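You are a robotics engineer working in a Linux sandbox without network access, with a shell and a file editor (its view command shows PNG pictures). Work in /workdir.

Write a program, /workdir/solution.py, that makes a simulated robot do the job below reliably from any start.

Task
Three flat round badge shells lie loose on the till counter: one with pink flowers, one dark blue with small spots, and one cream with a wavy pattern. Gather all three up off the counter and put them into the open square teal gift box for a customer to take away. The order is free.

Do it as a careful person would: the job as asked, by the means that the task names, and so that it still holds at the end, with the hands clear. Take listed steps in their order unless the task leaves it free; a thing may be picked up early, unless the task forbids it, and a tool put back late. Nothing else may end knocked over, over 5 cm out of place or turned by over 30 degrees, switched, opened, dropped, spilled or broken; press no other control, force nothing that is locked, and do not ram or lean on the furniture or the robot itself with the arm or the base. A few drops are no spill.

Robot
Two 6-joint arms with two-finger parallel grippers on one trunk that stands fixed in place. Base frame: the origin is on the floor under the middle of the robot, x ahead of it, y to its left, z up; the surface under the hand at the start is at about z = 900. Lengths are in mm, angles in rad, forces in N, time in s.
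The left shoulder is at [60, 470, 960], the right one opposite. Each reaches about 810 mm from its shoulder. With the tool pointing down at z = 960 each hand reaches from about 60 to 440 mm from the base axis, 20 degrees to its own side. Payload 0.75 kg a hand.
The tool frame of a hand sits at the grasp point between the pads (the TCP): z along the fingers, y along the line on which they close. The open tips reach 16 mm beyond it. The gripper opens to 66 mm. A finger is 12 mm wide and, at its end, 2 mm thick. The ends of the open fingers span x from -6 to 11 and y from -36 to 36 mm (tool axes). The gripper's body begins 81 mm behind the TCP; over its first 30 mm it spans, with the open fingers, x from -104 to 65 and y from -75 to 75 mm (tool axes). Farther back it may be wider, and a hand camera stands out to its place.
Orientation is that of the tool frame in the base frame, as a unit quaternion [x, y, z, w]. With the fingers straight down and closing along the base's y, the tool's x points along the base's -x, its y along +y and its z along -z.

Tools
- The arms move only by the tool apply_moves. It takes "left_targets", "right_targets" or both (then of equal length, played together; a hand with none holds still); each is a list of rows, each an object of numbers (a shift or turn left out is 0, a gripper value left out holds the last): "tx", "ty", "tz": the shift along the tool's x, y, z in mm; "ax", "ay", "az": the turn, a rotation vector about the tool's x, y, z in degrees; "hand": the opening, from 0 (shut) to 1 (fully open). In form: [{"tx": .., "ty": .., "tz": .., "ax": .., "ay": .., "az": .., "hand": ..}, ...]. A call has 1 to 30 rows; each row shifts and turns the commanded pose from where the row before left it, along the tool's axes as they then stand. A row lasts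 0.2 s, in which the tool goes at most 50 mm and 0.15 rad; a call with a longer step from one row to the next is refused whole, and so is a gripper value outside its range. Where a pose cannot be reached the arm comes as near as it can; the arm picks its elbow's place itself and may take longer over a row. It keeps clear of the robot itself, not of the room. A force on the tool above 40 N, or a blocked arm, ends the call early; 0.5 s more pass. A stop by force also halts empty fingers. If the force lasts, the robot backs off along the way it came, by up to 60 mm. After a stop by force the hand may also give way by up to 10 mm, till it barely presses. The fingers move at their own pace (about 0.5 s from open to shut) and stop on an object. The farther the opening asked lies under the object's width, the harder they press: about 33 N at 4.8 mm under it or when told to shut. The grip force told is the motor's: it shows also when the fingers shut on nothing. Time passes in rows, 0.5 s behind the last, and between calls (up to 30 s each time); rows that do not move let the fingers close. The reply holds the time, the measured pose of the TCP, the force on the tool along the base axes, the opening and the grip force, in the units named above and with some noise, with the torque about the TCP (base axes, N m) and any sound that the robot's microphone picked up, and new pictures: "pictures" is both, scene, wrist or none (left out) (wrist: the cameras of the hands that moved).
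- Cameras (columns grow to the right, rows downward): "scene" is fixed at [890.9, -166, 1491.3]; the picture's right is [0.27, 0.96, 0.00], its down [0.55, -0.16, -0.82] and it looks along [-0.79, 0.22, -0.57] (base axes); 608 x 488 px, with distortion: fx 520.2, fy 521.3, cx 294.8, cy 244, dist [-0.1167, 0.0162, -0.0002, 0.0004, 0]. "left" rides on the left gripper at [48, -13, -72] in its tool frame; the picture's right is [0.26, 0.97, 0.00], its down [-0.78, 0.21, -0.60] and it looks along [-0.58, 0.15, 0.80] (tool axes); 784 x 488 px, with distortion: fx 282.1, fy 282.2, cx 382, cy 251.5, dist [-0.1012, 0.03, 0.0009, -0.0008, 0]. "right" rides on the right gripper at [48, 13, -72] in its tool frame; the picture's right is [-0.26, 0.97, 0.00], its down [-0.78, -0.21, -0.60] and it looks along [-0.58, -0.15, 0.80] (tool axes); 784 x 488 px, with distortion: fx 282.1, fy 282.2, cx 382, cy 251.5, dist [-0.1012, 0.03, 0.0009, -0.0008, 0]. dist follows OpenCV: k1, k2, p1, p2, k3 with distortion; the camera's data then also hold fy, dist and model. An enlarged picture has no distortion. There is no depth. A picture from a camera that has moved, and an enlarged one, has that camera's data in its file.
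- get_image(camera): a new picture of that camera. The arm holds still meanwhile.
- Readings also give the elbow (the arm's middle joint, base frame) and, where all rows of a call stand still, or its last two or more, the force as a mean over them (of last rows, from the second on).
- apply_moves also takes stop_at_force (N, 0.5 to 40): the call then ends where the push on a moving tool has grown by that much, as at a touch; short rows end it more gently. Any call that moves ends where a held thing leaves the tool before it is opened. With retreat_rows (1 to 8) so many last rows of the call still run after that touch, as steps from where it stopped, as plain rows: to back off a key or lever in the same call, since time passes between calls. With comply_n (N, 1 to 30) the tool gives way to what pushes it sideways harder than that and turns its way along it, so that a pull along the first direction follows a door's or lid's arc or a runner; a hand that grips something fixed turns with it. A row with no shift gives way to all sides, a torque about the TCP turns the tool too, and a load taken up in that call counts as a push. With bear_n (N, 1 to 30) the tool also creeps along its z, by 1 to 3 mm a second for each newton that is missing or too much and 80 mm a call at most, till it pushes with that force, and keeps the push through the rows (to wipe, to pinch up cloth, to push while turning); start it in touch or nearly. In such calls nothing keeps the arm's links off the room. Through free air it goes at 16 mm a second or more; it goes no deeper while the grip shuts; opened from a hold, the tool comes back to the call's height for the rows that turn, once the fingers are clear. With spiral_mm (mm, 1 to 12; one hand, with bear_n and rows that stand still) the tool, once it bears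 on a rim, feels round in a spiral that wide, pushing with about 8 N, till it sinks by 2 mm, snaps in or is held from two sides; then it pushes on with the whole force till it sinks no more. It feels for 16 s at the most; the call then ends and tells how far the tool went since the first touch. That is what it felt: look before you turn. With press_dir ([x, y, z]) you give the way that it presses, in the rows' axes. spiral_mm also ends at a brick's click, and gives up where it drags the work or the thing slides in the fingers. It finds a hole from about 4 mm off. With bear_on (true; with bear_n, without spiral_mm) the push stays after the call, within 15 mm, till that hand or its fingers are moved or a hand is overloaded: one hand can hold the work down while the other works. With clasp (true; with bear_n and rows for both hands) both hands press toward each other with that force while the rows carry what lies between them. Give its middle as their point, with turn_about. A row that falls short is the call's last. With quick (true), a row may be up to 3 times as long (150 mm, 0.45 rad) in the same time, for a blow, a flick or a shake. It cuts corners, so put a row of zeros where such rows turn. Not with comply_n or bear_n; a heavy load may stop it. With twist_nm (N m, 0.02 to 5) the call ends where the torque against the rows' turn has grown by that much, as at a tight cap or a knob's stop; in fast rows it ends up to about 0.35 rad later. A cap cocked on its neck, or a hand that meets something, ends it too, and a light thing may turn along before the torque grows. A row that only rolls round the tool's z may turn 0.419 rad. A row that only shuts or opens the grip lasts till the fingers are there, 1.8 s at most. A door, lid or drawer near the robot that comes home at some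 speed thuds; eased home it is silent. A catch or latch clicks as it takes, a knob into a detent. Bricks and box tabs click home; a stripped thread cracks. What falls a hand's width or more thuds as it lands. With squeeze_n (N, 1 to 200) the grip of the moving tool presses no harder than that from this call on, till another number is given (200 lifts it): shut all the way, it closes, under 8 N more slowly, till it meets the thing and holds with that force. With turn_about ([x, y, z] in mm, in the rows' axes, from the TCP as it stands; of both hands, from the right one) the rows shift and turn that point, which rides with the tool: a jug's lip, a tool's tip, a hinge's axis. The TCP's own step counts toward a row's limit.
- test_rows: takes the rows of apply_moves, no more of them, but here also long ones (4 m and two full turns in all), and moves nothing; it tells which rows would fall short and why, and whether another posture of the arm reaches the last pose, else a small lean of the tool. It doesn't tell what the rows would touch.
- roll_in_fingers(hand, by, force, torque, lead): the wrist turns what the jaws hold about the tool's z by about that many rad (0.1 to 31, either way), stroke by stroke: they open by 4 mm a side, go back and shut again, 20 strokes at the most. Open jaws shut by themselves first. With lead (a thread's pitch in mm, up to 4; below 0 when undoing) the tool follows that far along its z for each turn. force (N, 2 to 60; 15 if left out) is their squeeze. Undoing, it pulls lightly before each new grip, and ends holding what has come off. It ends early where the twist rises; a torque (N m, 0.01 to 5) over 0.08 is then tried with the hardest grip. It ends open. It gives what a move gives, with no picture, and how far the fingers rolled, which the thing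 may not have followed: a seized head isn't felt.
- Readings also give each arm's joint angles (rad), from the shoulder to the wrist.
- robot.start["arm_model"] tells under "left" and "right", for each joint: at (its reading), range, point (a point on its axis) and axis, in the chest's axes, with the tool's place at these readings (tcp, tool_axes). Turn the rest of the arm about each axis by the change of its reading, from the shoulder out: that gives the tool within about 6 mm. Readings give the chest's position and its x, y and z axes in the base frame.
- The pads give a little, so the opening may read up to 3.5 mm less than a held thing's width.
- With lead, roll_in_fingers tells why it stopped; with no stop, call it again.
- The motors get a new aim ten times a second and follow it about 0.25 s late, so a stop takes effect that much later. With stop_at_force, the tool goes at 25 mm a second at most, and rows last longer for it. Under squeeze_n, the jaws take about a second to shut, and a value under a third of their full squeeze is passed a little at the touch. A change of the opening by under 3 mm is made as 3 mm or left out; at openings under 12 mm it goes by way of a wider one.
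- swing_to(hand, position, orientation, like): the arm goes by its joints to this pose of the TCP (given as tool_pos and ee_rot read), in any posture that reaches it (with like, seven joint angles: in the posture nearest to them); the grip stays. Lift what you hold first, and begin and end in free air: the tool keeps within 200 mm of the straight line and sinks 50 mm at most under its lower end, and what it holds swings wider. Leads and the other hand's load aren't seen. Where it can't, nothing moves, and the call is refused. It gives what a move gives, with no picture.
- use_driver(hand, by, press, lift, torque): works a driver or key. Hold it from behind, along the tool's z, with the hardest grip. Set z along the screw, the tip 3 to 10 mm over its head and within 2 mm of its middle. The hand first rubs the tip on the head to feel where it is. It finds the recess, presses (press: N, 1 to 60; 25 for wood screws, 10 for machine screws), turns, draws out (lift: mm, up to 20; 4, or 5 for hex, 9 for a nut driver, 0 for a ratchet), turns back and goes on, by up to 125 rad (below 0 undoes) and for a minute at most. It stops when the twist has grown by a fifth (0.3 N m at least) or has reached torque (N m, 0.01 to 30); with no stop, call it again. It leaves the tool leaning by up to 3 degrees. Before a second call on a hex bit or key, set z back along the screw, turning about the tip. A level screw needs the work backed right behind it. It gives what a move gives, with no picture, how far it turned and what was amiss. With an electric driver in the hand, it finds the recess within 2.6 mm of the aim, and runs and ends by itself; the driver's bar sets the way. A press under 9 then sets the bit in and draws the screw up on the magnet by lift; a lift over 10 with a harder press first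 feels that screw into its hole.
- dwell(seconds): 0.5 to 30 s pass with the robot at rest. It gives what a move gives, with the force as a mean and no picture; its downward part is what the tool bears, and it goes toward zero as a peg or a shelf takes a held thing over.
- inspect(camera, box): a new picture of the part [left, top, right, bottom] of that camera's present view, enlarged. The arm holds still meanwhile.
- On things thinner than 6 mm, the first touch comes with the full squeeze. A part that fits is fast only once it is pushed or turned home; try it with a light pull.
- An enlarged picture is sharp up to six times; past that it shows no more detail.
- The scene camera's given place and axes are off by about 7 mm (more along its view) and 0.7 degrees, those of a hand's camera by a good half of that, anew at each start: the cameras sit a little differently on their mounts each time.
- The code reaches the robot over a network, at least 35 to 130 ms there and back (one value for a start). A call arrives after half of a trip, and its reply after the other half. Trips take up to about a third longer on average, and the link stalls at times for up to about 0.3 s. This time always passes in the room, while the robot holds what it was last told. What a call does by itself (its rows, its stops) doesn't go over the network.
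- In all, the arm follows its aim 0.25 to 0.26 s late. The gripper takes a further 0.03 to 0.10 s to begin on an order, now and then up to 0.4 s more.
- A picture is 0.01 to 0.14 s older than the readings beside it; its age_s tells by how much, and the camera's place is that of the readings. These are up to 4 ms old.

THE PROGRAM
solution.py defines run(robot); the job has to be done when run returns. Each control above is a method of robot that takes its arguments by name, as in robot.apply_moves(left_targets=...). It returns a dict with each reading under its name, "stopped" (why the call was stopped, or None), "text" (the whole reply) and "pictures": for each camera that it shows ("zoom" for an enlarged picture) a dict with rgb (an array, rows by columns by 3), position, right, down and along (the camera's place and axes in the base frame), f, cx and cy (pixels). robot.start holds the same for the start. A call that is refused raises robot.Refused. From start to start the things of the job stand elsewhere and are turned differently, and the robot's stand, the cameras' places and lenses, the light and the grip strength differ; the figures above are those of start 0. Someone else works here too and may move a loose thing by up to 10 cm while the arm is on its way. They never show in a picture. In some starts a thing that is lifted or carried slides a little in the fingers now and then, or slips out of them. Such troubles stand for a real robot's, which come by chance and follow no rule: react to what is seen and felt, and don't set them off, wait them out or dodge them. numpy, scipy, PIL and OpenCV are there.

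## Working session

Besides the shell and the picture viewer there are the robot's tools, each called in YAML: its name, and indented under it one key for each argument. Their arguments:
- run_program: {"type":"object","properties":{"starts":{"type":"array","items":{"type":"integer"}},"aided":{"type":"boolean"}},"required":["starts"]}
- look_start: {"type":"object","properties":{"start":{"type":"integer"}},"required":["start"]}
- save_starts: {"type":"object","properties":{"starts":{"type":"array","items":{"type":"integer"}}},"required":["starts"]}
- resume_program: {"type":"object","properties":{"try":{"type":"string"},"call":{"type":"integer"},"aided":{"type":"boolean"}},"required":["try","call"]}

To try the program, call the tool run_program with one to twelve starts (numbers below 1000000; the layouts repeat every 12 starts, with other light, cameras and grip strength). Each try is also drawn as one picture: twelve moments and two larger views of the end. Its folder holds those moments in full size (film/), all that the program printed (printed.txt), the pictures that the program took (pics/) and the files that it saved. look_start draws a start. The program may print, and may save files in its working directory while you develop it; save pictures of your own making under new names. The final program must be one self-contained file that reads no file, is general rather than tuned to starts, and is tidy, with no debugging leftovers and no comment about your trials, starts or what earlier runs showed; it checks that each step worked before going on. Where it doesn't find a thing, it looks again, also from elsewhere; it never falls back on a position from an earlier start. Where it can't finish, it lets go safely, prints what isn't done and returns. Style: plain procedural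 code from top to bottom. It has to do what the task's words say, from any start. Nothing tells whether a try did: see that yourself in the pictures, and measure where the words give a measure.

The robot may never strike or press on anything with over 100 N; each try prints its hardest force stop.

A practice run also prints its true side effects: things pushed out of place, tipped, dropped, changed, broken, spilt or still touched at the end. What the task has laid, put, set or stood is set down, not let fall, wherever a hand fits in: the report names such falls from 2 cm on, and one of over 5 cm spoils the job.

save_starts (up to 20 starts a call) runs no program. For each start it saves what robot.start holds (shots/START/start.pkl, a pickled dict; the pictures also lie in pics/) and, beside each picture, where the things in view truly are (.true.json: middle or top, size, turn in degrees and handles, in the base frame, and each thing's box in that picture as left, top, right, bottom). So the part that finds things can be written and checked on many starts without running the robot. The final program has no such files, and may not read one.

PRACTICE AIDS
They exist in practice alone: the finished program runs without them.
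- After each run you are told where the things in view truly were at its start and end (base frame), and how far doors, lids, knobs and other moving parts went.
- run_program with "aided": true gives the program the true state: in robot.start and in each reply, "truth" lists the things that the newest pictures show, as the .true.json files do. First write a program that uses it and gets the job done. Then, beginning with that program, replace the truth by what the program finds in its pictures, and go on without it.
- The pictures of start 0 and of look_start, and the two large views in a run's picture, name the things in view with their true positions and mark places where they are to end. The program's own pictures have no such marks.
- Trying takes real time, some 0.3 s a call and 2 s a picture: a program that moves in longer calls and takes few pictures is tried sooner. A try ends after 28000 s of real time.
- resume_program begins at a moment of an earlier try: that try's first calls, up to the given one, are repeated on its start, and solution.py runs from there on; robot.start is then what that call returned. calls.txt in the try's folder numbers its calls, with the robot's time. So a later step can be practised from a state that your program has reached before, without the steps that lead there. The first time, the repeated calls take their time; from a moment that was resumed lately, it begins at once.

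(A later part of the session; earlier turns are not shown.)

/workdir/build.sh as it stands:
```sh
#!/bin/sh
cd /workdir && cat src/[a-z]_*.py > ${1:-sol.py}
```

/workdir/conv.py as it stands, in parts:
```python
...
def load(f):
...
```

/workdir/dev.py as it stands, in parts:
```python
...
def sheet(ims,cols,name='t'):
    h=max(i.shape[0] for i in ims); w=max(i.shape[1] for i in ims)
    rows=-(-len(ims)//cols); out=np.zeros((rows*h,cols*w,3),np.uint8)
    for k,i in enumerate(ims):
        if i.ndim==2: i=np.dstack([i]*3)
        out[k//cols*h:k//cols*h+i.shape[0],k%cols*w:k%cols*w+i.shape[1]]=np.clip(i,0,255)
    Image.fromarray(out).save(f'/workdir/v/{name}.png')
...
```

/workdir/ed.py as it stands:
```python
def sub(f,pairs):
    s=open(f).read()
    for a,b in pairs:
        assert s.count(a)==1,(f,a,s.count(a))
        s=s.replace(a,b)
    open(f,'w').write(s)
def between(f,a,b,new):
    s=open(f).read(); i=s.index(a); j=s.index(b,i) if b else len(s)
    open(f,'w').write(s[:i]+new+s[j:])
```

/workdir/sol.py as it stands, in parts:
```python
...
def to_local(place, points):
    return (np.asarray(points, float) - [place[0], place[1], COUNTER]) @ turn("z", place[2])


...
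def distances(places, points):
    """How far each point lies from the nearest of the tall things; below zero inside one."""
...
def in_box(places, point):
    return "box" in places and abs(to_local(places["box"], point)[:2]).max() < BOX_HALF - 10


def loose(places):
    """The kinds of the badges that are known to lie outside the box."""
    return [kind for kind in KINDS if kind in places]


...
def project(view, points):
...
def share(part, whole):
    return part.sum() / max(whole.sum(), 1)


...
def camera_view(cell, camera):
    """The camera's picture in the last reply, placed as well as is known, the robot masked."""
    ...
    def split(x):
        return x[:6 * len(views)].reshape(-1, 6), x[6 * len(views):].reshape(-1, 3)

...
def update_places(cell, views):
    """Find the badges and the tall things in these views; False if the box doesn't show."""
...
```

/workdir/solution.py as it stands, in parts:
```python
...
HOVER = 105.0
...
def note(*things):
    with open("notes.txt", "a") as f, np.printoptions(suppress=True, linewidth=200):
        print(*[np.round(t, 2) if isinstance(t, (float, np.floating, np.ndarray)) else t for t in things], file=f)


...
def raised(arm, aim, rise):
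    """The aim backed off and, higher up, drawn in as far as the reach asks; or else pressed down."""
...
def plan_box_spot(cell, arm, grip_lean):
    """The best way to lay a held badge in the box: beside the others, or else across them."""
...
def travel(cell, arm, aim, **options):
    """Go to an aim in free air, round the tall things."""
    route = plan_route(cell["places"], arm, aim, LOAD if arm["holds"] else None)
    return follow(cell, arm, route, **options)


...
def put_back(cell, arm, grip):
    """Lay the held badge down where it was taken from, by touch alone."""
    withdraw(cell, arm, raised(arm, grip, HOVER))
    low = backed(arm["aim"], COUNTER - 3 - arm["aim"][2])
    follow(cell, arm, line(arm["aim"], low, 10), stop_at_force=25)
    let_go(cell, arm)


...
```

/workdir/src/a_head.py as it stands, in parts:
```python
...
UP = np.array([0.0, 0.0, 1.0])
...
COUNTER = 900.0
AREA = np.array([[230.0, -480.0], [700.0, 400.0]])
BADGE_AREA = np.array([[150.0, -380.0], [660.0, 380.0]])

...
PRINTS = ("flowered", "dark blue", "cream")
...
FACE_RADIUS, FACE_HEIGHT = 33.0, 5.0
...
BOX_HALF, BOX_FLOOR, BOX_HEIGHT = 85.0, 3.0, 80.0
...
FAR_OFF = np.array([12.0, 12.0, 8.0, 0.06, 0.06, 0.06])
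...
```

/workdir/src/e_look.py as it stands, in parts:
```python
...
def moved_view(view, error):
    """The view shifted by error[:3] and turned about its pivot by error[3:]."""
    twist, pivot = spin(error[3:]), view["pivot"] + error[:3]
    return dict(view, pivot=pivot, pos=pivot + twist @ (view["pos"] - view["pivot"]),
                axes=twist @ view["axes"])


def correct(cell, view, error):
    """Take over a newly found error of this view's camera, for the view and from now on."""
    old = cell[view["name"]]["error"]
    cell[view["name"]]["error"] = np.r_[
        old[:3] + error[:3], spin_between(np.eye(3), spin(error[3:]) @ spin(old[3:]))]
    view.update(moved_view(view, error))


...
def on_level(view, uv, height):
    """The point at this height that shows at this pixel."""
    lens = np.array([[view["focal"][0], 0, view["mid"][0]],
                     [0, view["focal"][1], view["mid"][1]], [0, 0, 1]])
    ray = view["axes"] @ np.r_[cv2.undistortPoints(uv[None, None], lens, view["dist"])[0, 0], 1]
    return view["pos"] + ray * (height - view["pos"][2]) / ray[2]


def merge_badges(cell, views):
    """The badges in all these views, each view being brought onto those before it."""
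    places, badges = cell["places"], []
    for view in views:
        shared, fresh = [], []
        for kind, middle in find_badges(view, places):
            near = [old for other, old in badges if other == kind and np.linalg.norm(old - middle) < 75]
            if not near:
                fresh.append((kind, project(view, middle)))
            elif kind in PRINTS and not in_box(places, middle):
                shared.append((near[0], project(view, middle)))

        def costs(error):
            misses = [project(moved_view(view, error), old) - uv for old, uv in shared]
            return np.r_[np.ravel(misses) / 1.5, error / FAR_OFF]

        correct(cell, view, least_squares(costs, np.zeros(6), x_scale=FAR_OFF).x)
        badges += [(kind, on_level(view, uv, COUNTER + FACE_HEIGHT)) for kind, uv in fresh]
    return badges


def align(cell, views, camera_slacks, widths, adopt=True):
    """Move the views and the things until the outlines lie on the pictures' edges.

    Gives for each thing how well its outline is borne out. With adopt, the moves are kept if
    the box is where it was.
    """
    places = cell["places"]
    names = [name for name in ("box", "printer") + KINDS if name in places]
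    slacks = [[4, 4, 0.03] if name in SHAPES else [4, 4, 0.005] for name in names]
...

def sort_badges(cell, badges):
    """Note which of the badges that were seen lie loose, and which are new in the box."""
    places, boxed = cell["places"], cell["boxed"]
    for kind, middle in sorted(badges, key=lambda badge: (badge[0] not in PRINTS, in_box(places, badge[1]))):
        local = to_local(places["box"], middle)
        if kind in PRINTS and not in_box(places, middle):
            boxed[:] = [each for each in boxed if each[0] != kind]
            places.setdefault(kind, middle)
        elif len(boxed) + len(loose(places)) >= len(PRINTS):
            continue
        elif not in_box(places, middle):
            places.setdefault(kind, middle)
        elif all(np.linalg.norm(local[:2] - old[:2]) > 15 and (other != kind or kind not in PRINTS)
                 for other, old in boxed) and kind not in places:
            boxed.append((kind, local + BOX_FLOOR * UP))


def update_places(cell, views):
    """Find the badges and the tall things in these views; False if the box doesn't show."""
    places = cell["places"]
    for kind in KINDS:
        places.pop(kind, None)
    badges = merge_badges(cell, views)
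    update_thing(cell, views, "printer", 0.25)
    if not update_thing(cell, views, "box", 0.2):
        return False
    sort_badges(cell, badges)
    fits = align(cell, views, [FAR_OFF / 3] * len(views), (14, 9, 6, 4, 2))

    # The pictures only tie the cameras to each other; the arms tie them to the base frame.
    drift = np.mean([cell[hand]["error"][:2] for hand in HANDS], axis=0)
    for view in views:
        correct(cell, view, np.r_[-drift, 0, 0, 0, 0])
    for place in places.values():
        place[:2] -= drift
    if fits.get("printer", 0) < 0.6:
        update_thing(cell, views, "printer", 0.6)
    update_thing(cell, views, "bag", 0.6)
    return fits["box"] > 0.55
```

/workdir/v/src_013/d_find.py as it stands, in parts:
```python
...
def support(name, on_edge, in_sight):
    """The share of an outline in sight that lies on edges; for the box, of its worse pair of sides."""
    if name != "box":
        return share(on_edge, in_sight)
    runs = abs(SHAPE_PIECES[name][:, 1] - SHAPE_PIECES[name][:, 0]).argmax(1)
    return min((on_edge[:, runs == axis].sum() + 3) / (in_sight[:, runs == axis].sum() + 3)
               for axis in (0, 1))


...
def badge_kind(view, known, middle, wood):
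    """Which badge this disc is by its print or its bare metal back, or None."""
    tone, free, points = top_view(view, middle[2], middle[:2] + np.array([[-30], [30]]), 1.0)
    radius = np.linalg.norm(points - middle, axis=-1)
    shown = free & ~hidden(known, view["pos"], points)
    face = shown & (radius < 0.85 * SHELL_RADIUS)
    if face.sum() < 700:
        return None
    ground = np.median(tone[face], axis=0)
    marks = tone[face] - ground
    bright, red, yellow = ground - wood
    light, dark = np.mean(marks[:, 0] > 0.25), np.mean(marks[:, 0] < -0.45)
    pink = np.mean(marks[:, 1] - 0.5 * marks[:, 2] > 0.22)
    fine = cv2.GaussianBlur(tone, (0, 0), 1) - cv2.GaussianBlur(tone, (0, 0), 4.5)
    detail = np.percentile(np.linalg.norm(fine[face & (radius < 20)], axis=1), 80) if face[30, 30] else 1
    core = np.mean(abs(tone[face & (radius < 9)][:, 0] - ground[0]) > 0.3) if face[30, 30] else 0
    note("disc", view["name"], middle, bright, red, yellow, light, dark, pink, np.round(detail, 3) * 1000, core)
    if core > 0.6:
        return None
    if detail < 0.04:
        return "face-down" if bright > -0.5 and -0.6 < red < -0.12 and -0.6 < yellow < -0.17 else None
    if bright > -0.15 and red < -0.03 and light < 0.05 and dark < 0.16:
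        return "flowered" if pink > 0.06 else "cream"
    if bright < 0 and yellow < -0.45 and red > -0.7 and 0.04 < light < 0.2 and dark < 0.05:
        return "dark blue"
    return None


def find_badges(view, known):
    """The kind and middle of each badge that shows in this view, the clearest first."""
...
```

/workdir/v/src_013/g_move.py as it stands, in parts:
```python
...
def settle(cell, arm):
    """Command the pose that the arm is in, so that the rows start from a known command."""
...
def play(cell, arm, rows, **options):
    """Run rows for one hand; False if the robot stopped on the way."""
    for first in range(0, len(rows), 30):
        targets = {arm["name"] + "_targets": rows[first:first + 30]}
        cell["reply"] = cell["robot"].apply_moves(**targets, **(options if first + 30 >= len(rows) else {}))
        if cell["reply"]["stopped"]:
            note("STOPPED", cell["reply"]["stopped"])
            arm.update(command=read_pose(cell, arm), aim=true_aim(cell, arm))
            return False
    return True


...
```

```bash
cd /workdir && tail -22 runs/013_start108/calls.txt | cut -c1-220; cat runs/013_start108/printed.txt; grep -n -E "^(JOB|SPOT|DOWN)" runs/013_start10[3569]/notes.txt | cut -c1-140
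```

```text
38 95.2 s apply_moves
39 97.5 s apply_moves
40 101.4 s apply_moves
41 103.9 s apply_moves
42 105.7 s apply_moves
43 107.3 s apply_moves
44 108.8 s apply_moves
45 110.9 s apply_moves
46 113.5 s apply_moves
47 117.3 s apply_moves
48 119.2 s apply_moves
49 120.8 s apply_moves
50 122.8 s apply_moves
51 124.5 s apply_moves
52 126.5 s apply_moves
53 129.1 s apply_moves
54 134.4 s apply_moves
55 135.2 s apply_moves
56 137.9 s apply_moves
57 138.7 s apply_moves
58 141.7 s apply_moves
59 142.5 s apply_moves
All three badge shells lie in the gift box.
runs/013_start103/notes.txt:58:JOB flowered right [262.92 134.1  901.71  71.44  20.  ] True
runs/013_start103/notes.txt:88:SPOT True [ 334.96 -100.41  906.91   91.87   10.  ]
runs/013_start103/notes.txt:107:DOWN [-0.41 -0.57  0.95] [36.21 -0.    6.91]
runs/013_start103/notes.txt:121:JOB dark blue left [395.81  23.25 900.87 -53.07  10.  ] False
runs/013_start103/notes.txt:151:SPOT False [318.03  60.95 901.95 -57.76   5.  ]
runs/013_start103/notes.txt:170:DOWN [1.34 0.39 1.85] [202.07   7.18   1.95]
runs/013_start103/notes.txt:181:JOB dark blue right [317.66  59.16 901.29  64.04  15.  ] True
runs/013_start103/notes.txt:250:JOB dark blue right [319.93  60.2  901.29  86.37  15.  ] True
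runs/013_start103/notes.txt:280:SPOT True [ 367.71 -139.98  913.47    1.82    5.  ]
runs/013_start103/notes.txt:299:DOWN [ 0.51  0.32 -1.87] [ -0.   -36.05  13.47]
runs/013_start103/notes.txt:309:JOB cream right [453.73  36.15 902.5   37.17  30.  ] True
runs/013_start103/notes.txt:337:SPOT True [ 306.58 -142.74  916.94    1.38   10.  ]
runs/013_start103/notes.txt:356:DOWN [0.15 1.36 0.58] [ 0.   32.79 16.94]
runs/013_start105/notes.txt:68:JOB flowered right [262.4  176.58 902.5   72.62  30.  ] True
runs/013_start105/notes.txt:98:SPOT True [378.67 -99.98 908.85  10.97  15.  ]
runs/013_start105/notes.txt:151:JOB flowered right [341.48 144.61 902.5   65.4   30.  ] True
runs/013_start105/notes.txt:181:SPOT True [383.7  -95.   908.85  10.44  15.  ]
runs/013_start105/notes.txt:200:DOWN [0.46 0.6  2.25] [36.48  0.    8.85]
runs/013_start105/notes.txt:212:JOB dark blue left [392.93  59.13 900.87 -50.99  10.  ] False
runs/013_start105/notes.txt:242:SPOT False [276.03  81.95 901.95 -60.9    5.  ]
runs/013_start105/notes.txt:261:DOWN [0.81 0.75 1.37] [-40.27 190.79   1.95]
runs/013_start105/notes.txt:273:JOB dark blue right [277.98  81.99 901.29  68.46  15.  ] True
runs/013_start105/notes.txt:325:JOB dark blue right [275.3   80.56 901.29  46.16  15.  ] True
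runs/013_start105/notes.txt:360:SPOT True [340.37 -64.69 913.47 100.16   5.  ]
runs/013_start105/notes.txt:379:DOWN [ 1.63  2.52 -1.53] [ 0.   36.05 13.47]
runs/013_start105/notes.txt:389:JOB cream left [476.91  40.27 901.71   6.57  20.  ] True
runs/013_start105/notes.txt:424:SPOT True [339.24 -81.02 918.71 -79.66  20.  ]
runs/013_start105/notes.txt:443:DOWN [1.7  1.33 4.15] [ 0.   23.15 18.71]
runs/013_start106/notes.txt:56:JOB flowered left [353.64 170.86 900.   -45.53   0.  ] True
runs/013_start106/notes.txt:86:SPOT True [ 366.41 -122.14  912.71  -81.25   25.  ]
runs/013_start106/notes.txt:131:JOB dark blue left [440.37 109.3  900.   -43.48   0.  ] True
runs/013_start106/notes.txt:161:SPOT True [ 366.26 -118.37  912.71  -81.21   25.  ]
runs/013_start106/notes.txt:180:DOWN [-0.53  0.11  1.13] [ -0.   -37.33  12.71]
runs/013_start106/notes.txt:194:JOB face-down left [387.85 174.61 900.   -79.52   0.  ] False
runs/013_start106/notes.txt:222:SPOT False [318.  103.  900.  -54.9   0. ]
runs/013_start106/notes.txt:241:DOWN [ 0.8  -0.29  1.63] [-11.47 187.05   0.  ]
runs/013_start106/notes.txt:252:JOB face-down right [317.74 103.96 901.71  65.82  20.  ] True
runs/013_start106/notes.txt:282:SPOT True [354.46 -45.52 906.91  98.79  10.  ]
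runs/013_start106/notes.txt:301:DOWN [ 0.39 -0.72  0.47] [ 0.   36.21  6.91]
runs/013_start106/notes.txt:310:JOB cream left [522.    90.96 902.11  13.03  25.  ] True
runs/013_start106/notes.txt:340:SPOT True [ 360.48 -117.32  912.11  -81.31   25.  ]
runs/013_start106/notes.txt:359:DOWN [2.49 0.63 4.5 ] [ -0.   -37.33  12.11]
runs/013_start109/notes.txt:49:JOB dark blue right [393.85  62.54 901.71  57.92  20.  ] True
runs/013_start109/notes.txt:79:SPOT True [ 350.78 -126.8   909.07   86.89    0.  ]
runs/013_start109/notes.txt:98:DOWN [-0.63 -0.5  -0.6 ] [-0.   36.    9.07]
runs/013_start109/notes.txt:112:JOB flowered left [319.76 183.76 900.   -17.78   0.  ] False
runs/013_start109/notes.txt:142:SPOT False [297.    19.   900.   -62.28   0.  ]
runs/013_start109/notes.txt:161:DOWN [0.88 1.09 0.78] [-61.71 180.6    0.  ]
runs/013_start109/notes.txt:172:JOB flowered right [297.08  17.9  900.44  64.09   5.  ] True
runs/013_start109/notes.txt:202:SPOT True [ 321.3  -164.    910.44   -3.58    5.  ]
runs/013_start109/notes.txt:221:DOWN [0.87 1.06 0.89] [-32.95   0.    10.44]
runs/013_start109/notes.txt:231:JOB cream right [480.03  37.08 902.87  27.95  35.  ] True
runs/013_start109/notes.txt:259:SPOT True [ 388.81 -167.46  915.15   -3.22   25.  ]
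runs/013_start109/notes.txt:278:DOWN [-0.99  0.54 -1.39] [37.33  0.   15.15]
```

```bash
cd /workdir && sed -n 181,212p runs/013_start103/notes.txt | grep -v -E "^(kept|discs)" | cut -c1-200; echo; sed -n 273,288p runs/013_start105/notes.txt | grep -v -E "^(kept)" | cut -c1-200
```

```text
JOB dark blue right [317.66  59.16 901.29  64.04  15.  ] True
route 16 top 1180.0 room 120.3 True
  at left [ 150.  320. 1180.  -52.    6.] off [-3.1  4.3  6.3 -0.2  1.7] lag [ 1. 15. 13. -4. -5.  5.] [1 1 1 0 0 1] F [ 3. -2. -5.] t 102.9
route 20 top 1169.14 room 40.99 True
  at right [ 305.   34. 1006.   64.   15.] off [-2.2 -2.2 -4.8 -0.  -0.7] lag [ 2.  2. 21. -0. -6.  2.] [1 0 1 0 0 1] F [-11. -22.  -8.] t 107.7
align right [ 1.4 -0.7 -2.2  0.  -0.7  0.4] [0.93 0.86] | box 0.90 [59 46] [-2.6 -0.   0.9]; prin 0.75 [54 85] [-1.5 -0.8 -0.4]; dark 0.95 [63 90] [ 1.8 -1.4  0. ]; crea 0.99 [56 38] [-0.  -1.5 -0. ];
  at right [314.  46. 951.  64.  15.] off [-0.5 -0.7 -3.2 -0.1 -0.4] lag [ 1.  8. -1. -2. 10. -4.] [1 0 0 0 1 0] F [-2. -6.  3.] t 110.1
align right [-0.8  0.9 -1.1 -0.2 -0.6 -0.3] [0.86 0.84] | box 0.94 [63 15] [-0.4  0.8 -0.3]; prin 0.70 [74 75] [ 0.5 -0.8  1.2]; dark 0.95 [34 90] [-0.5  0.2  0. ]; crea 0.99 [64 23] [ 0.2  0.  -0. ];
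MISS 50 [-0.25  1.43 -4.32] roll -0.52 room 36.89
  at right [316.  52. 927.  64.  15.] off [ 0.1 -0.5 -0.7  0.  -0. ] lag [ 1.  6.  2. -2.  8. -0.] [1 0 0 0 1 1] F [-2. -2.  5.] t 112.0
align right [ 0.6 -0.2  0.  -0.2 -0.1  0.2] [0.84 0.85] | box 0.59 [66  2] [-0.3  1.5  0.2]; prin 0.73 [85 55] [-0.1 -0.1  0.2]; dark 0.96 [25 90] [ 0.6 -0.2  0. ]; crea 0.96 [72 13] [ 0.6  0.3 -0. ];
MISS 26 [-0.43 -0.   -0.7 ] roll -0.18 room 35.51
  at right [318.  55. 914.  64.  15.] off [-0.4  0.1 -0.2 -0.   0.2] lag [ 2.  3.  8. -4.  2. -2.] [1 0 0 0 1 0] F [-3. -6.  2.] t 113.7
align right [ 1.4 -1.   0.1 -0.2  0.1  1. ] [0.84 0.83] | box 0.56 [65  0] [-1.  -0.7 -0.1]; prin 0.74 [88 54] [-1.5 -0.5  0.1]; dark 0.96 [18 90] [ 1.3 -1.  -0. ]; crea 0.92 [77 10] [-1.5 -0.8  0. ];
MISS 13 [ 0.02  0.19 -0.1 ] roll -0.02 room 35.94
  at right [321.  57. 898.  64.  15.] off [ 1.4 -0.5  2.8  0.3  0. ] lag [  0.   3.   0.   2.  11. -11.] [1 0 0 1 1 0] F [-1. -2. 11.] t 115.4
align right [-1.7 -0.6 -0.5  0.1 -0.2 -0.3] [0.82 0.87] | box 0.39 [72  0] [-1.   1.5 -0.1]; prin 0.76 [90 53] [-1.1 -1.1  0. ]; dark 0.96 [ 5 73] [-1.9 -1.   0. ]; crea 0.97 [73  0] [-0.9 -0.9  0. ];
  at right [ 308.   31. 1005.   64.   15.] off [-0.9 -1.1 -8.5 -0.  -1.3] lag [-4. 54.  3.  3.  6.  1.] [0 1 1 1 0 1] F [ 1.  1. -8.] t 118.2
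route 20 top 1180.0 room 47.31 True
  at right [ 150. -320. 1180.   52.    6.] off [-2.7 -5.6  2.   0.2  0.7] lag [-1. 17.  9. -3.  1. -8.] [1 1 1 0 0 0] F [ 3.  1. -6.] t 123.1
route 10 top 1185.0 room 246.47 True

JOB dark blue right [277.98  81.99 901.29  68.46  15.  ] True
route 15 top 1180.0 room 110.12 True
  at left [ 150.  320. 1180.  -52.    6.] off [-3.5  4.   4.7 -0.2  1.4] lag [-9. 17. 17.  2. -4. -9.] [1 1 1 0 0 1] F [ 3. -1. -6.] t 155.6
route 20 top 1169.14 room 45.44 True
  at right [ 268.   56. 1006.   68.   15.] off [ 2.1 -0.5 -2.3 -0.3  0. ] lag [ -5. -12.   3.   0.   0.   1.] [0 0 1 0 0 1] F [-12. -29. -11.] t 160.6
discs [277.8   81.54 905.  ] [[-24.3, -4.1, 0.0]]
NO DISC
route 20 top 1180.0 room 48.44 True
  at right [ 150. -320. 1180.   52.    6.] off [-3.1 -6.9  2.8 -0.3  2.5] lag [-10.  -6.  15.   6. -10.  -7.] [1 1 1 0 0 1] F [ 2.  6. -1.] t 165.7
route 10 top 1185.0 room 245.57 True
  at left [ 255.  140. 1185.  -17.   13.] off [-0.1  1.6  1.6 -0.2  0.1] lag [ 6.  5. 22. -4. -6.  3.] [1 0 1 0 0 1] F [ -5.  13. -14.] t 169.3
route 11 top 1185.0 room 91.92 True
  at right [ 245. -110. 1185.   15.   14.] off [ 2.2  1.  -0.1 -0.2  0.4] lag [ -3.  -5. -14.   4.   8.  -2.] [0 0 1 1 0 0] F [ -8. -21. -23.] t 173.1
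```

```bash
cd /workdir && cp solution.py v/solution_013b.py && cat > exp014.py <<'E'
import numpy as np
def box(r):
    return [(t['name'],t['centre'],t.get('yaw')) for t in r['truth'] if 'box' in t['name']][:1] if isinstance(r['truth'],list) else r['truth']
def run(robot):
    r=robot.apply_moves(left_targets=[{}],pictures='both')
    print(r['time'],r['left_tool_pos'],box(r))
E
cp exp014.py solution.py
```

```text
(no output)
```

resume_program:
  try: "013_start108"
  call: 52
  aided: true

```text
start 108: the program ran to its end; ended at 127 s after 1 calls; force stops 0; side effects: none; picture: runs/014_start108/film.png
truly, at the start (base frame, mm): badge blank middle [287.0, 71.0, 903.0], turned 157.0 degrees; open gift box middle [325.0, -92.0, 940.0], turned 11.0 degrees; badge blank middle [390.0, 60.0, 903.0], turned -90.0 degrees; badge blank middle [470.0, 40.0, 903.0], turned -90.0 degrees; paper carrier bag middle [380.0, -320.0, 1016.0]; order card middle [300.0, 260.0, 900.0], turned -90.0 degrees; receipt printer lid middle [545.0, 205.0, 1004.0], turned to -0.0 degrees (shut 0.0, open 95.0); receipt printer middle [493.0, 170.0, 939.0], turned -90.0 degrees; gift card middle [264.0, 420.0, 930.0], turned -90.0 degrees; gift card middle [286.0, 420.0, 930.0], turned -90.0 degrees; gift card holder middle [275.0, 420.0, 911.0], turned -90.0 degrees; card terminal middle [430.0, 420.0, 935.0], turned -90.0 degrees; pen middle [520.0, -200.0, 905.0], turned -78.0 degrees
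truly, at the end (base frame, mm): badge blank middle [358.0, -75.0, 907.0], turned 102.0 degrees; open gift box middle [323.0, -83.0, 940.0], turned 11.0 degrees; badge blank middle [315.0, -53.0, 912.0], turned -102.0 degrees; badge blank middle [332.0, -135.0, 907.0], turned -70.0 degrees; pen middle [520.0, -200.0, 905.0], turned -78.0 degrees; paper carrier bag middle [380.0, -320.0, 1016.0]; till rolls drawer middle [420.0, -100.0, 735.0], slid to 0.0 (shut 0.0, open 390.0); till roll middle [650.0, 0.0, 928.0], turned -90.0 degrees; till pen pot middle [700.0, -150.0, 949.0], turned -90.0 degrees; receipt printer middle [493.0, 170.0, 939.0], turned -90.0 degrees; order card middle [300.0, 260.0, 900.0], turned -90.0 degrees; string drawer middle [420.0, -100.0, 546.0], slid to 0.0 (shut 0.0, open 390.0); receipt printer lid middle [545.0, 205.0, 1004.0], turned to -0.0 degrees (shut 0.0, open 95.0)
truly, parts that move: receipt printer lid turns from 0 (shut) to 95 (open) degrees: -0 at the start, -0 to -0 on the way, -0 at the end; till rolls drawer slides from 0 (shut) to 390 (open) mm: 0 at the start, 0 to 0 on the way, 0 at the end; string drawer slides from 0 (shut) to 390 (open) mm: 0 at the start, 0 to 0 on the way, 0 at the end
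127.3 [332.0, -127.5, 930.8] [('open gift box', [323.0, -83.0, 940.0], 11.0)]
```

resume_program:
  try: "013_start108"
  call: 51
  aided: true

```text
start 108: the program ran to its end; ended at 125 s after 1 calls; force stops 0; side effects: badge is still touched; picture: runs/015_start108/film.png
truly, at the start (base frame, mm): badge blank middle [287.0, 71.0, 903.0], turned 157.0 degrees; open gift box middle [325.0, -92.0, 940.0], turned 11.0 degrees; badge blank middle [390.0, 60.0, 903.0], turned -90.0 degrees; badge blank middle [470.0, 40.0, 903.0], turned -90.0 degrees; paper carrier bag middle [380.0, -320.0, 1016.0]; order card middle [300.0, 260.0, 900.0], turned -90.0 degrees; receipt printer lid middle [545.0, 205.0, 1004.0], turned to -0.0 degrees (shut 0.0, open 95.0); receipt printer middle [493.0, 170.0, 939.0], turned -90.0 degrees; gift card middle [264.0, 420.0, 930.0], turned -90.0 degrees; gift card middle [286.0, 420.0, 930.0], turned -90.0 degrees; gift card holder middle [275.0, 420.0, 911.0], turned -90.0 degrees; card terminal middle [430.0, 420.0, 935.0], turned -90.0 degrees; pen middle [520.0, -200.0, 905.0], turned -78.0 degrees
truly, at the end (base frame, mm): badge blank middle [358.0, -75.0, 907.0], turned 102.0 degrees; open gift box middle [323.0, -83.0, 940.0], turned 11.0 degrees; badge blank middle [315.0, -53.0, 912.0], turned -102.0 degrees; badge blank middle [331.0, -136.0, 915.0], turned -70.0 degrees; pen middle [520.0, -200.0, 905.0], turned -78.0 degrees; paper carrier bag middle [380.0, -320.0, 1016.0]; till rolls drawer middle [420.0, -100.0, 735.0], slid to 0.0 (shut 0.0, open 390.0); till roll middle [650.0, 0.0, 928.0], turned -90.0 degrees; till pen pot middle [700.0, -150.0, 949.0], turned -90.0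 degrees; receipt printer middle [493.0, 170.0, 939.0], turned -90.0 degrees; order card middle [300.0, 260.0, 900.0], turned -90.0 degrees; string drawer middle [420.0, -100.0, 546.0], slid to 0.0 (shut 0.0, open 390.0); receipt printer lid middle [545.0, 205.0, 1004.0], turned to -0.0 degrees (shut 0.0, open 95.0)
truly, parts that move: receipt printer lid turns from 0 (shut) to 95 (open) degrees: -0 at the start, -0 to -0 on the way, -0 at the end; till rolls drawer slides from 0 (shut) to 390 (open) mm: 0 at the start, 0 to 0 on the way, 0 at the end; string drawer slides from 0 (shut) to 390 (open) mm: 0 at the start, 0 to 0 on the way, 0 at the end
125.3 [332.1, -127.7, 928.1] [('open gift box', [323.0, -83.0, 940.0], 11.0)]
```

```bash
cd /workdir && cp v/solution_013.py solution.py
ls runs/015_start108 runs/015_start108/pics; sed -n 150,170p runs/013_start108/calls.txt; ls runs/013_start108/pics | tail -22
```

```text
runs/015_start108:
calls.txt
film
film.png
pics
printed.txt
solution.py

runs/015_start108/pics:
069_left.json
069_left.png
069_scene.json
069_scene.png
070_left.json
070_left.png
070_scene.json
070_scene.png
052_scene.json
052_scene.png
053_left.json
053_left.png
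053_scene.json
053_scene.png
054_left.json
054_left.png
054_scene.json
054_scene.png
055_left.json
055_left.png
055_scene.json
055_scene.png
057_left.json
057_left.png
060_scene.json
060_scene.png
062_left.json
062_left.png
064_right.json
064_right.png
```

```bash
cd /workdir && python -c "
from dev import *
def L(f,box,s): 
    im=Image.open(f).convert('RGB').crop(box); return np.array(im.resize((im.width*s,im.height*s),Image.LANCZOS))
d='runs/013_start108/pics/'
a=[L(d+'%03d_scene.png'%k,(130,130,390,400),2) for k in (53,54,55)]
b=[np.array(Image.open(d+'%03d_left.png'%k).convert('RGB').resize((520,324))) for k in (53,54,55)]
sheet(a+b,3)"
```

```text
(no output)
```

View /workdir/v/t.png

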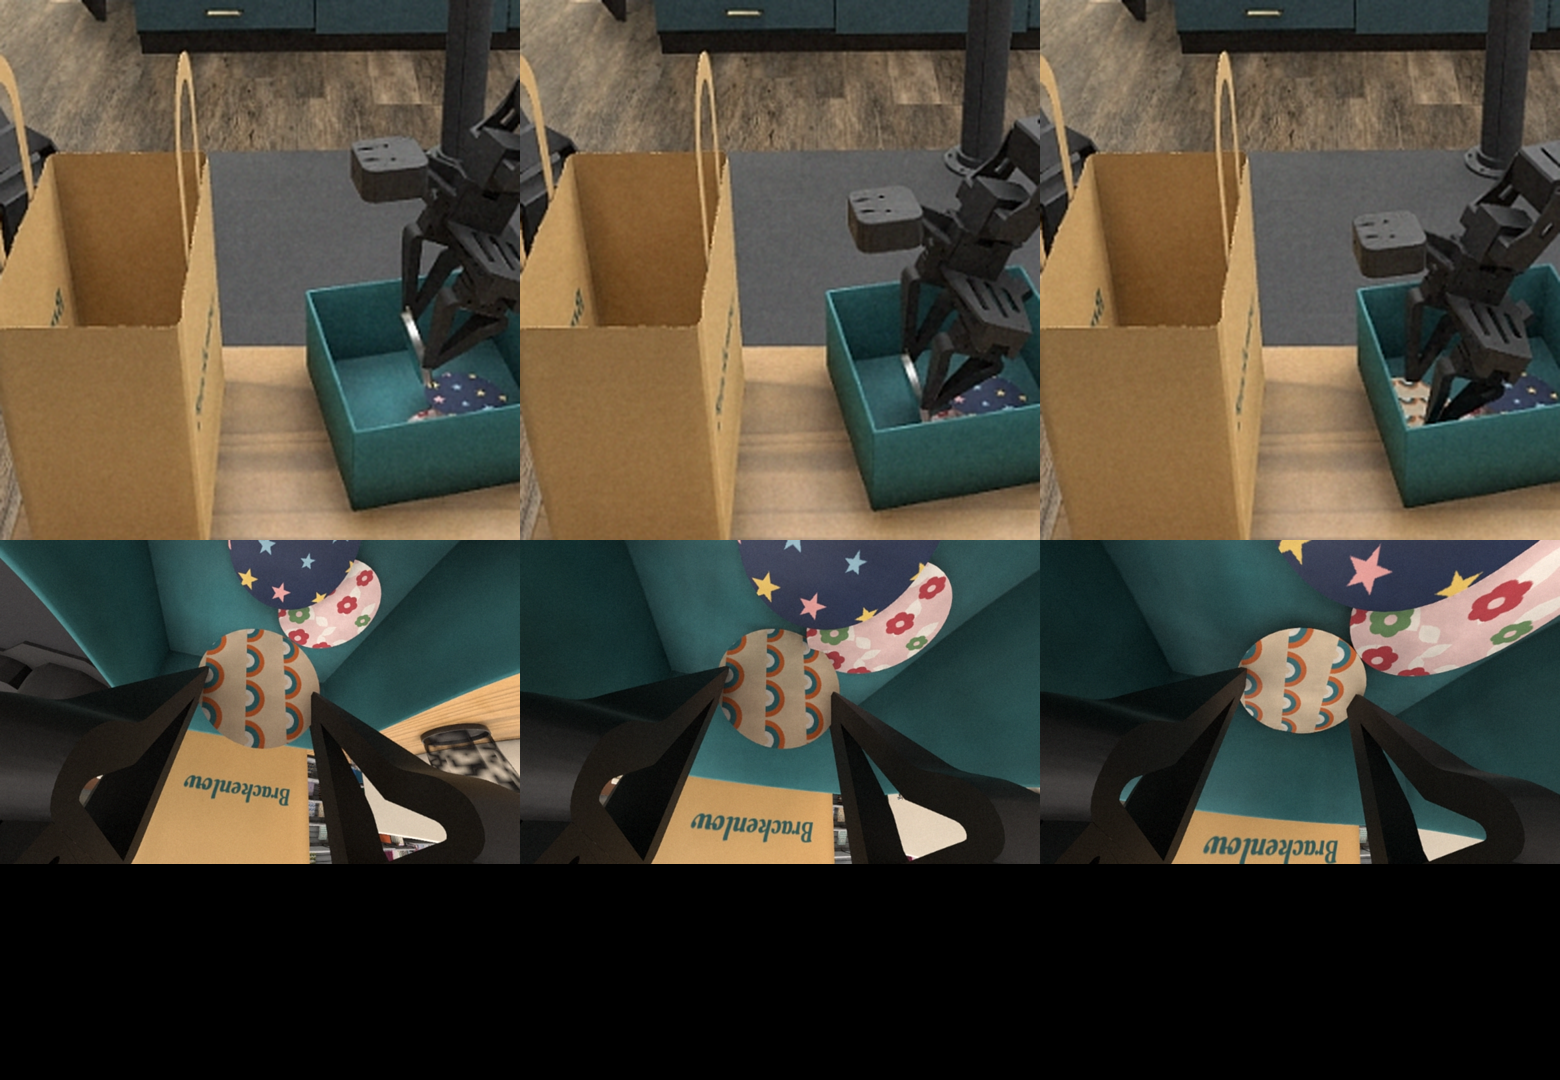

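```bash
cd /workdir && python - <<'E'
from ed import *
sub('src/a_head.py',[('BADGE_AREA = np.array([[150.0, -380.0], [660.0, 380.0]])','BADGE_AREA = np.array([[150.0, -345.0], [615.0, 345.0]])')])
sub('src/d_find.py',[
('''    if detail < 0.04:
        return "face-down" if bright > -0.5 and -0.6 < red < -0.12 and -0.6 < yellow < -0.17 else None
    if bright > -0.15 and red < -0.03 and light < 0.05 and dark < 0.16:
''','''    if detail < 0.047:
        metal = bright > -0.3 and -0.6 < red < -0.12 and -0.6 < yellow < -0.17
        return "face-down" if metal and detail < 0.03 and light < 0.08 else None
    if bright > -0.05 and red < -0.03 and light < 0.15 and dark < 0.22:
'''),
('''    return min((on_edge[:, runs == axis].sum() + 3) / (in_sight[:, runs == axis].sum() + 3)''','''    return min((on_edge[:, runs == axis].sum() + 7) / (in_sight[:, runs == axis].sum() + 7)''')])
between('src/e_look.py','def merge_badges','def align','''def merge_badges(cell, views):
    """The badges that these views show, each with the number of views that show it.

    Each view is brought onto those before it by the loose badges that they share.
    """
    places, badges = cell["places"], []
    for view in views:
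        shared, fresh = [], []
        for kind, middle in find_badges(view, places):
            old = next((badge for badge in badges if badge["kind"] == kind
                        and np.linalg.norm(badge["middle"] - middle) < 75), None)
            if old is None:
                fresh.append((kind, project(view, middle)))
                continue
            old["views"] += 1
            if kind in PRINTS and not in_box(places, middle):
                shared.append((old["middle"], project(view, middle)))

        def costs(error):
            misses = [project(moved_view(view, error), point) - uv for point, uv in shared]
            return np.r_[np.ravel(misses) / 1.5, error / FAR_OFF]

        correct(cell, view, least_squares(costs, np.zeros(6), x_scale=FAR_OFF).x)
        badges += [dict(kind=kind, middle=on_level(view, uv, COUNTER + FACE_HEIGHT), views=1)
                   for kind, uv in fresh]
    return badges


''')
between('src/e_look.py','def sort_badges','def update_places','''def sort_badges(cell, badges):
    """Note which of the badges that were seen lie loose, and which are new in the box.

    Each print is there once, so the sighting with the most views counts. Badges that lie face
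    down only make up the number.
    """
    places, boxed, taken = cell["places"], cell["boxed"], set()
    for badge in sorted(badges, key=lambda badge: (badge["kind"] not in PRINTS, -badge["views"])):
        kind, middle = badge["kind"], badge["middle"]
        if kind in taken or distances(places, middle) < 0:
            continue
        taken |= {kind} & set(PRINTS)
        local = to_local(places["box"], middle)
        if kind in PRINTS and not in_box(places, middle):
            boxed[:] = [each for each in boxed if each[0] != kind]
            places[kind] = middle
        elif len(boxed) + len(loose(places)) >= len(PRINTS):
            continue
        elif not in_box(places, middle):
            places.setdefault(kind, middle)
        elif all(np.linalg.norm(local[:2] - old[:2]) > 15 and (other != kind or kind not in PRINTS)
                 for other, old in boxed):
            boxed.append((kind, local + BOX_FLOOR * UP))


''')
sub('src/g_move.py',[('''        cell["reply"] = cell["robot"].apply_moves(**targets, **(options if first + 30 >= len(rows) else {}))
''','''        try:
            cell["reply"] = robot.apply_moves(**targets, **(options if first + 30 >= len(rows) else {}))
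        except robot.Refused:
            settle(cell, arm)
            return False
'''),('''    """Run rows for one hand; False if the robot stopped on the way."""
''','''    """Run rows for one hand; False if the robot refused them or stopped on the way."""
    robot = cell["robot"]
''')])
E
./build.sh; cat t28.py; cat t29.py | head -30
```

```text
# planner cost map for one badge anywhere on the counter
import os; os.environ['OMP_NUM_THREADS']=os.environ['OPENBLAS_NUM_THREADS']='1'
from dev import *
import sol,sys,copy
from sol import *
from multiprocessing import Pool
sol.note=lambda *a:0
cv2.setNumThreads(1)
C=pickle.load(open('v/cells.pkl','rb'))
xs,ys=np.arange(255,640,20.),np.arange(-250,300,20.)
def job(a):
    n,x,y=a; c=copy.deepcopy(C[n]); p=np.array([x,y,905.])
    home=[c['places'].pop(k) for k in PRINTS]
    if distances(c['places'],p)<29 or in_box(c['places'],p): return (-1,-1)
    if min(np.linalg.norm(h-p) for h in home)>125 and abs(to_local(c['places']['box'],p)[:2]).max()>150: return (-1,-1)
    return [plan_grip(c,c[h],p)[0] for h in HANDS]
if __name__=='__main__':
    ims=[]
    for n in map(int,sys.argv[1:]):
        R=np.array(Pool().map(job,[(n,x,y) for x in xs for y in ys],4)).reshape(len(xs),len(ys),2)
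        m=R.min(-1); im=np.zeros(m.shape+(3,)); im[...]=(255,0,0); im[m<200]=(255,130,0); im[m<60]=(255,230,0); im[m<25]=(60,170,60); im[(m<25)&(R[...,1]>25)]=(60,170,200); im[m<0]=70
        im=cv2.resize(im[::-1,::-1],None,fx=14,fy=14,interpolation=cv2.INTER_NEAREST).astype(np.uint8)
        px=lambda p:(int((ys[-1]+10-p[1])*.7),int((xs[-1]+10-p[0])*.7))
        pl=C[n]['places']
        for k in PRINTS: cv2.circle(im,px(pl[k]),70,(255,255,255),1); cv2.circle(im,px(pl[k]),3,(0,0,0),-1)
        for k in SHAPES:
            for lo,hi in SHAPES[k]['blocks']: cv2.polylines(im,[np.int32([px(q) for q in to_world(pl[k],[[lo[0],lo[1],0],[hi[0],lo[1],0],[hi[0],hi[1],0],[lo[0],hi[1],0]])])],True,(200,200,200))
        ims.append(im)
    sheet(ims,3)
# planner dry run on the first-survey states
import os; os.environ['OMP_NUM_THREADS']=os.environ['OPENBLAS_NUM_THREADS']='1'
from dev import *
import sol,time,sys
from sol import *
C=pickle.load(open('v/cells.pkl','rb'))
for i,cell in C.items():
    if sys.argv[1:] and str(i) not in sys.argv[1:]: continue
    sol.note=lambda *a:0
    T=cell['places']; print('start',i); t=time.time()
    for h in HANDS: cell[h]['aim']=REST[h]
    for n in range(7):
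        if not loose(T): break
        job=choose_job(cell)
        if job is None: print('   NONE',loose(T)); break
        k,arm,g,box=job; load=level_load(g[4]); c=plan_grip(cell,arm,T[k])[0]; del T[k]
        c2,aim=(plan_box_spot if box else plan_handover)(cell,arm,g[4])
        rm=lambda a,l=None:min(room_at(T,arm,raised(arm,a,d),l) for d in(0,25,50,75,105))
        R=[]; sol.note=lambda *a:R.append('%d/%.0f/%.0f%s'%(a[1],a[3],a[5],'' if a[6] else '!'))
        r=[]
        for b,l in((raised(arm,g,HOVER),None),(raised(arm,aim,HOVER+20),LOAD)):
            r.append(plan_route(T,arm,b,l)); arm['aim']=b
        cell[other_arm(cell,arm)['name']]['aim']=REST[other_arm(cell,arm)['name']]
        sol.note=lambda *a:0
        print('   %-9s %-5s'%(k,arm['name']),(g*[1,1,1,57.3,57.3]).round()[[0,1,3,4]],'c %.0f room %.0f ->'%(c,rm(g)),'box' if box else 'relay',(aim*[1,1,1,57.3,57.3]).round()[2:],to_local(T['box'],aim[:3])[:2].round() if box else aim[:2].round(),'c %.0f room %.0f'%(c2,rm(aim,load)),*R)
        if box: cell['boxed'].append((k,to_local(T['box'],surface_at(cell,aim[:3])+5*UP)))
        else: T[k]=np.r_[aim[:2],905]
    print('   %.1f s'%(time.time()-t))
```

```bash
cd /workdir && nproc && python -c "
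import pickle; print(list(pickle.load(open('v/cells.pkl','rb'))))" && time python t28.py $(python -c "
import pickle; print(*list(pickle.load(open('v/cells.pkl','rb')))[:12])")
```

```text
2
[24, 25, 26, 27, 28, 29, 30, 31, 32, 33, 34, 35]
real	5m48.640s
user	11m29.646s
sys	0m0.376s
```

View /workdir/v/t.png

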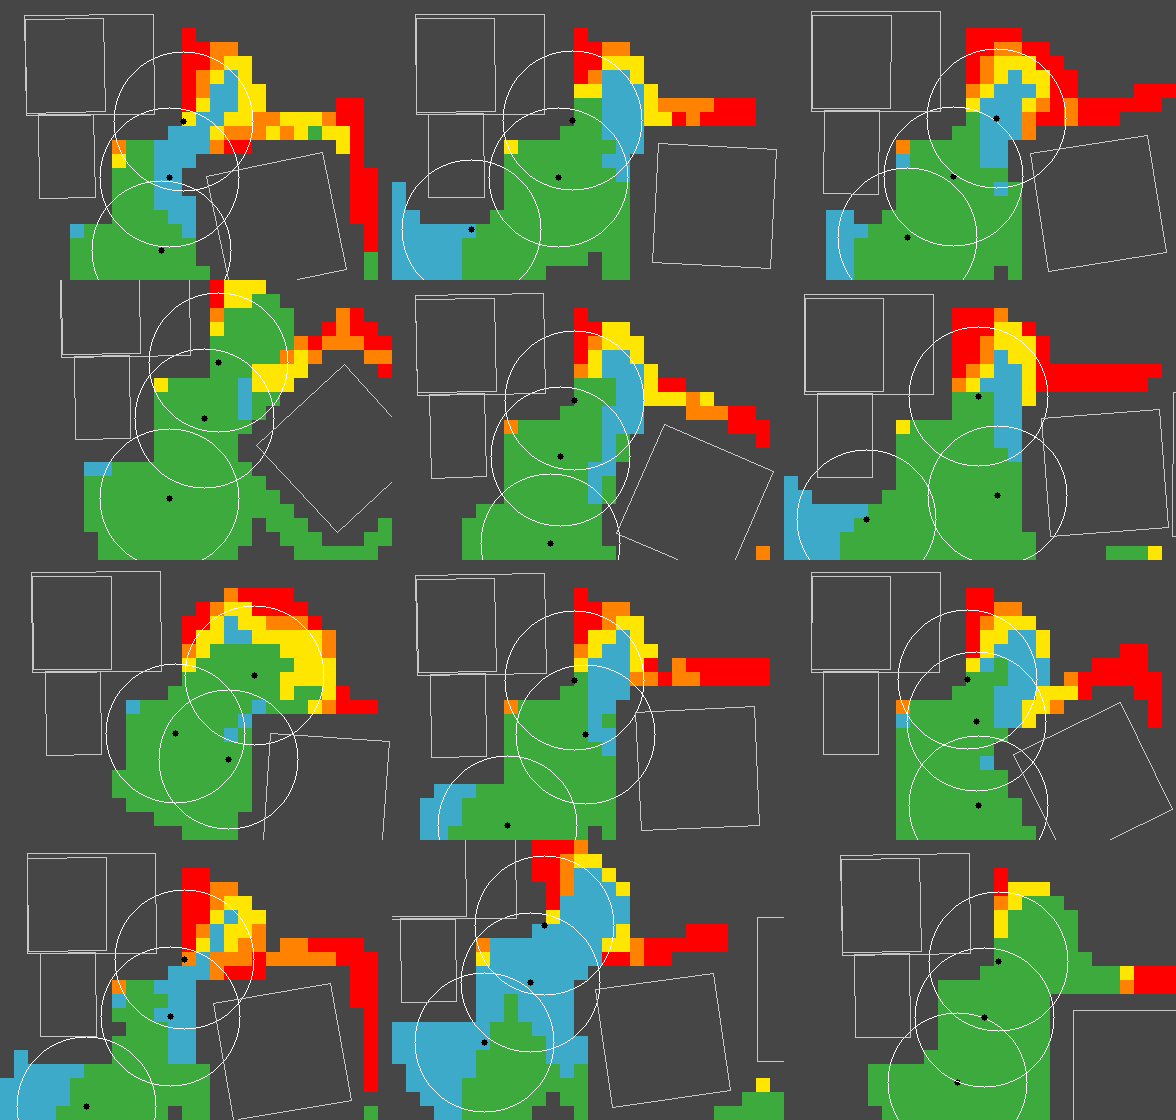

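```bash
cd /workdir && cat > t37.py <<'E'
# replay saved surveys through the present recognition
import os; os.environ['OMP_NUM_THREADS']=os.environ['OPENBLAS_NUM_THREADS']='1'
from dev import *
import sol,sys,re,glob
from sol import *
from multiprocessing import Pool
sol.note=lambda *a:0
cv2.setNumThreads(1)
def job(a):
    d,k,line=a
    cells=[pickle.load(open(f'{d}/kept{j:02d}.pkl','rb')) for j in(k-2,k-1,k)]
    views=[camera_view(c,n) for c,n in zip(cells,('scene','left','right'))]
    c=cells[2]; ok=update_places(c,views)
    old=eval(line[line.index('{'):line.index('}')+1]); oldb=eval(line[line.index('}')+1:])
    P=c['places']
    same=ok==line.startswith('SURVEY True') and set(old)==set(P) and all(np.linalg.norm(np.subtract(old[n],P[n])[:2])<4 for n in old) and [x[0] for x in oldb]==[x[0] for x in c['boxed']]
    return None if same else (d,k,ok,{n:P[n].round().tolist()[:2] for n in P},[x[0] for x in c['boxed']],'WAS',{n:np.round(old[n][:2]).tolist() for n in old},[x[0] for x in oldb])
if __name__=='__main__':
    J=[]
    for d in sys.argv[1:]:
        for l in open(d+'/notes.txt'):
            if l.startswith('kept '): k=int(l.split()[1])
            if l.startswith('SURVEY'): J.append((d,k,l))
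    R=Pool().map(job,J,1); print(len(J),'surveys')
    for r in R:
        if r: print(*r)
E
time python t37.py runs/013_*
```

```text
35 surveys
runs/013_start104 31 True {'printer': [559.0, 171.0], 'box': [333.0, -142.0], 'bag': [386.0, -323.0]} ['flowered', 'dark blue', 'cream'] WAS {'printer': [559.0, 170.0], 'box': [332.0, -142.0], 'bag': [385.0, -323.0], 'face-down': [657.0, -2.0]} ['flowered', 'dark blue']
runs/013_start104 34 True {'printer': [550.0, 171.0], 'box': [324.0, -142.0], 'bag': [379.0, -322.0]} ['flowered', 'dark blue', 'cream'] WAS {'printer': [551.0, 172.0], 'box': [326.0, -143.0], 'bag': [381.0, -322.0], 'face-down': [649.0, -1.0]} ['flowered', 'dark blue']
runs/013_start104 37 True {'printer': [552.0, 170.0], 'box': [327.0, -143.0], 'bag': [382.0, -324.0]} ['flowered', 'dark blue', 'cream'] WAS {'printer': [552.0, 170.0], 'box': [327.0, -143.0], 'bag': [382.0, -324.0]} ['flowered', 'dark blue']
runs/013_start104 40 True {'printer': [555.0, 171.0], 'box': [329.0, -141.0], 'bag': [383.0, -321.0]} ['flowered', 'dark blue', 'cream'] WAS {'printer': [555.0, 171.0], 'box': [329.0, -140.0], 'bag': [383.0, -321.0], 'face-down': [651.0, 1.0]} ['flowered', 'dark blue']
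runs/013_start104 43 True {'printer': [549.0, 172.0], 'box': [324.0, -142.0], 'bag': [380.0, -322.0]} ['flowered', 'dark blue', 'cream'] WAS {'printer': [550.0, 172.0], 'box': [325.0, -143.0], 'bag': [381.0, -322.0], 'face-down': [648.0, -0.0]} ['flowered', 'dark blue']
runs/013_start104 46 True {'printer': [554.0, 172.0], 'box': [331.0, -145.0], 'bag': [386.0, -325.0]} ['flowered', 'dark blue', 'cream'] WAS {'printer': [554.0, 172.0], 'box': [331.0, -145.0], 'bag': [386.0, -325.0]} ['flowered', 'dark blue']
real	1m35.603s
user	3m0.730s
sys	0m3.311s
```

```bash
cd /workdir && ./build.sh solution.py && cat >> solution.py <<'E'


_set_down, _n = set_down, [0]
def set_down(cell, arm, grip, to_box):
    _n[0] += 1
    if _n[0] == 1:
        note("FORCED PUT BACK")
        travel(cell, arm, raised(arm, plan_box_spot(cell, arm, grip[4])[1], HOVER + 20))
        put_back(cell, arm, grip)
        return False
    if to_box:
        _n.append(0)
        off = [(0, 35, 0), (50, -55, 0.3), (-14, 10, 0)][len(_n) % 3]
        note("FORCED BOX", cell["places"]["box"], off)
        cell["places"]["box"] = cell["places"]["box"] + off
    return _set_down(cell, arm, grip, to_box)
E
```

```text
(no output)
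```

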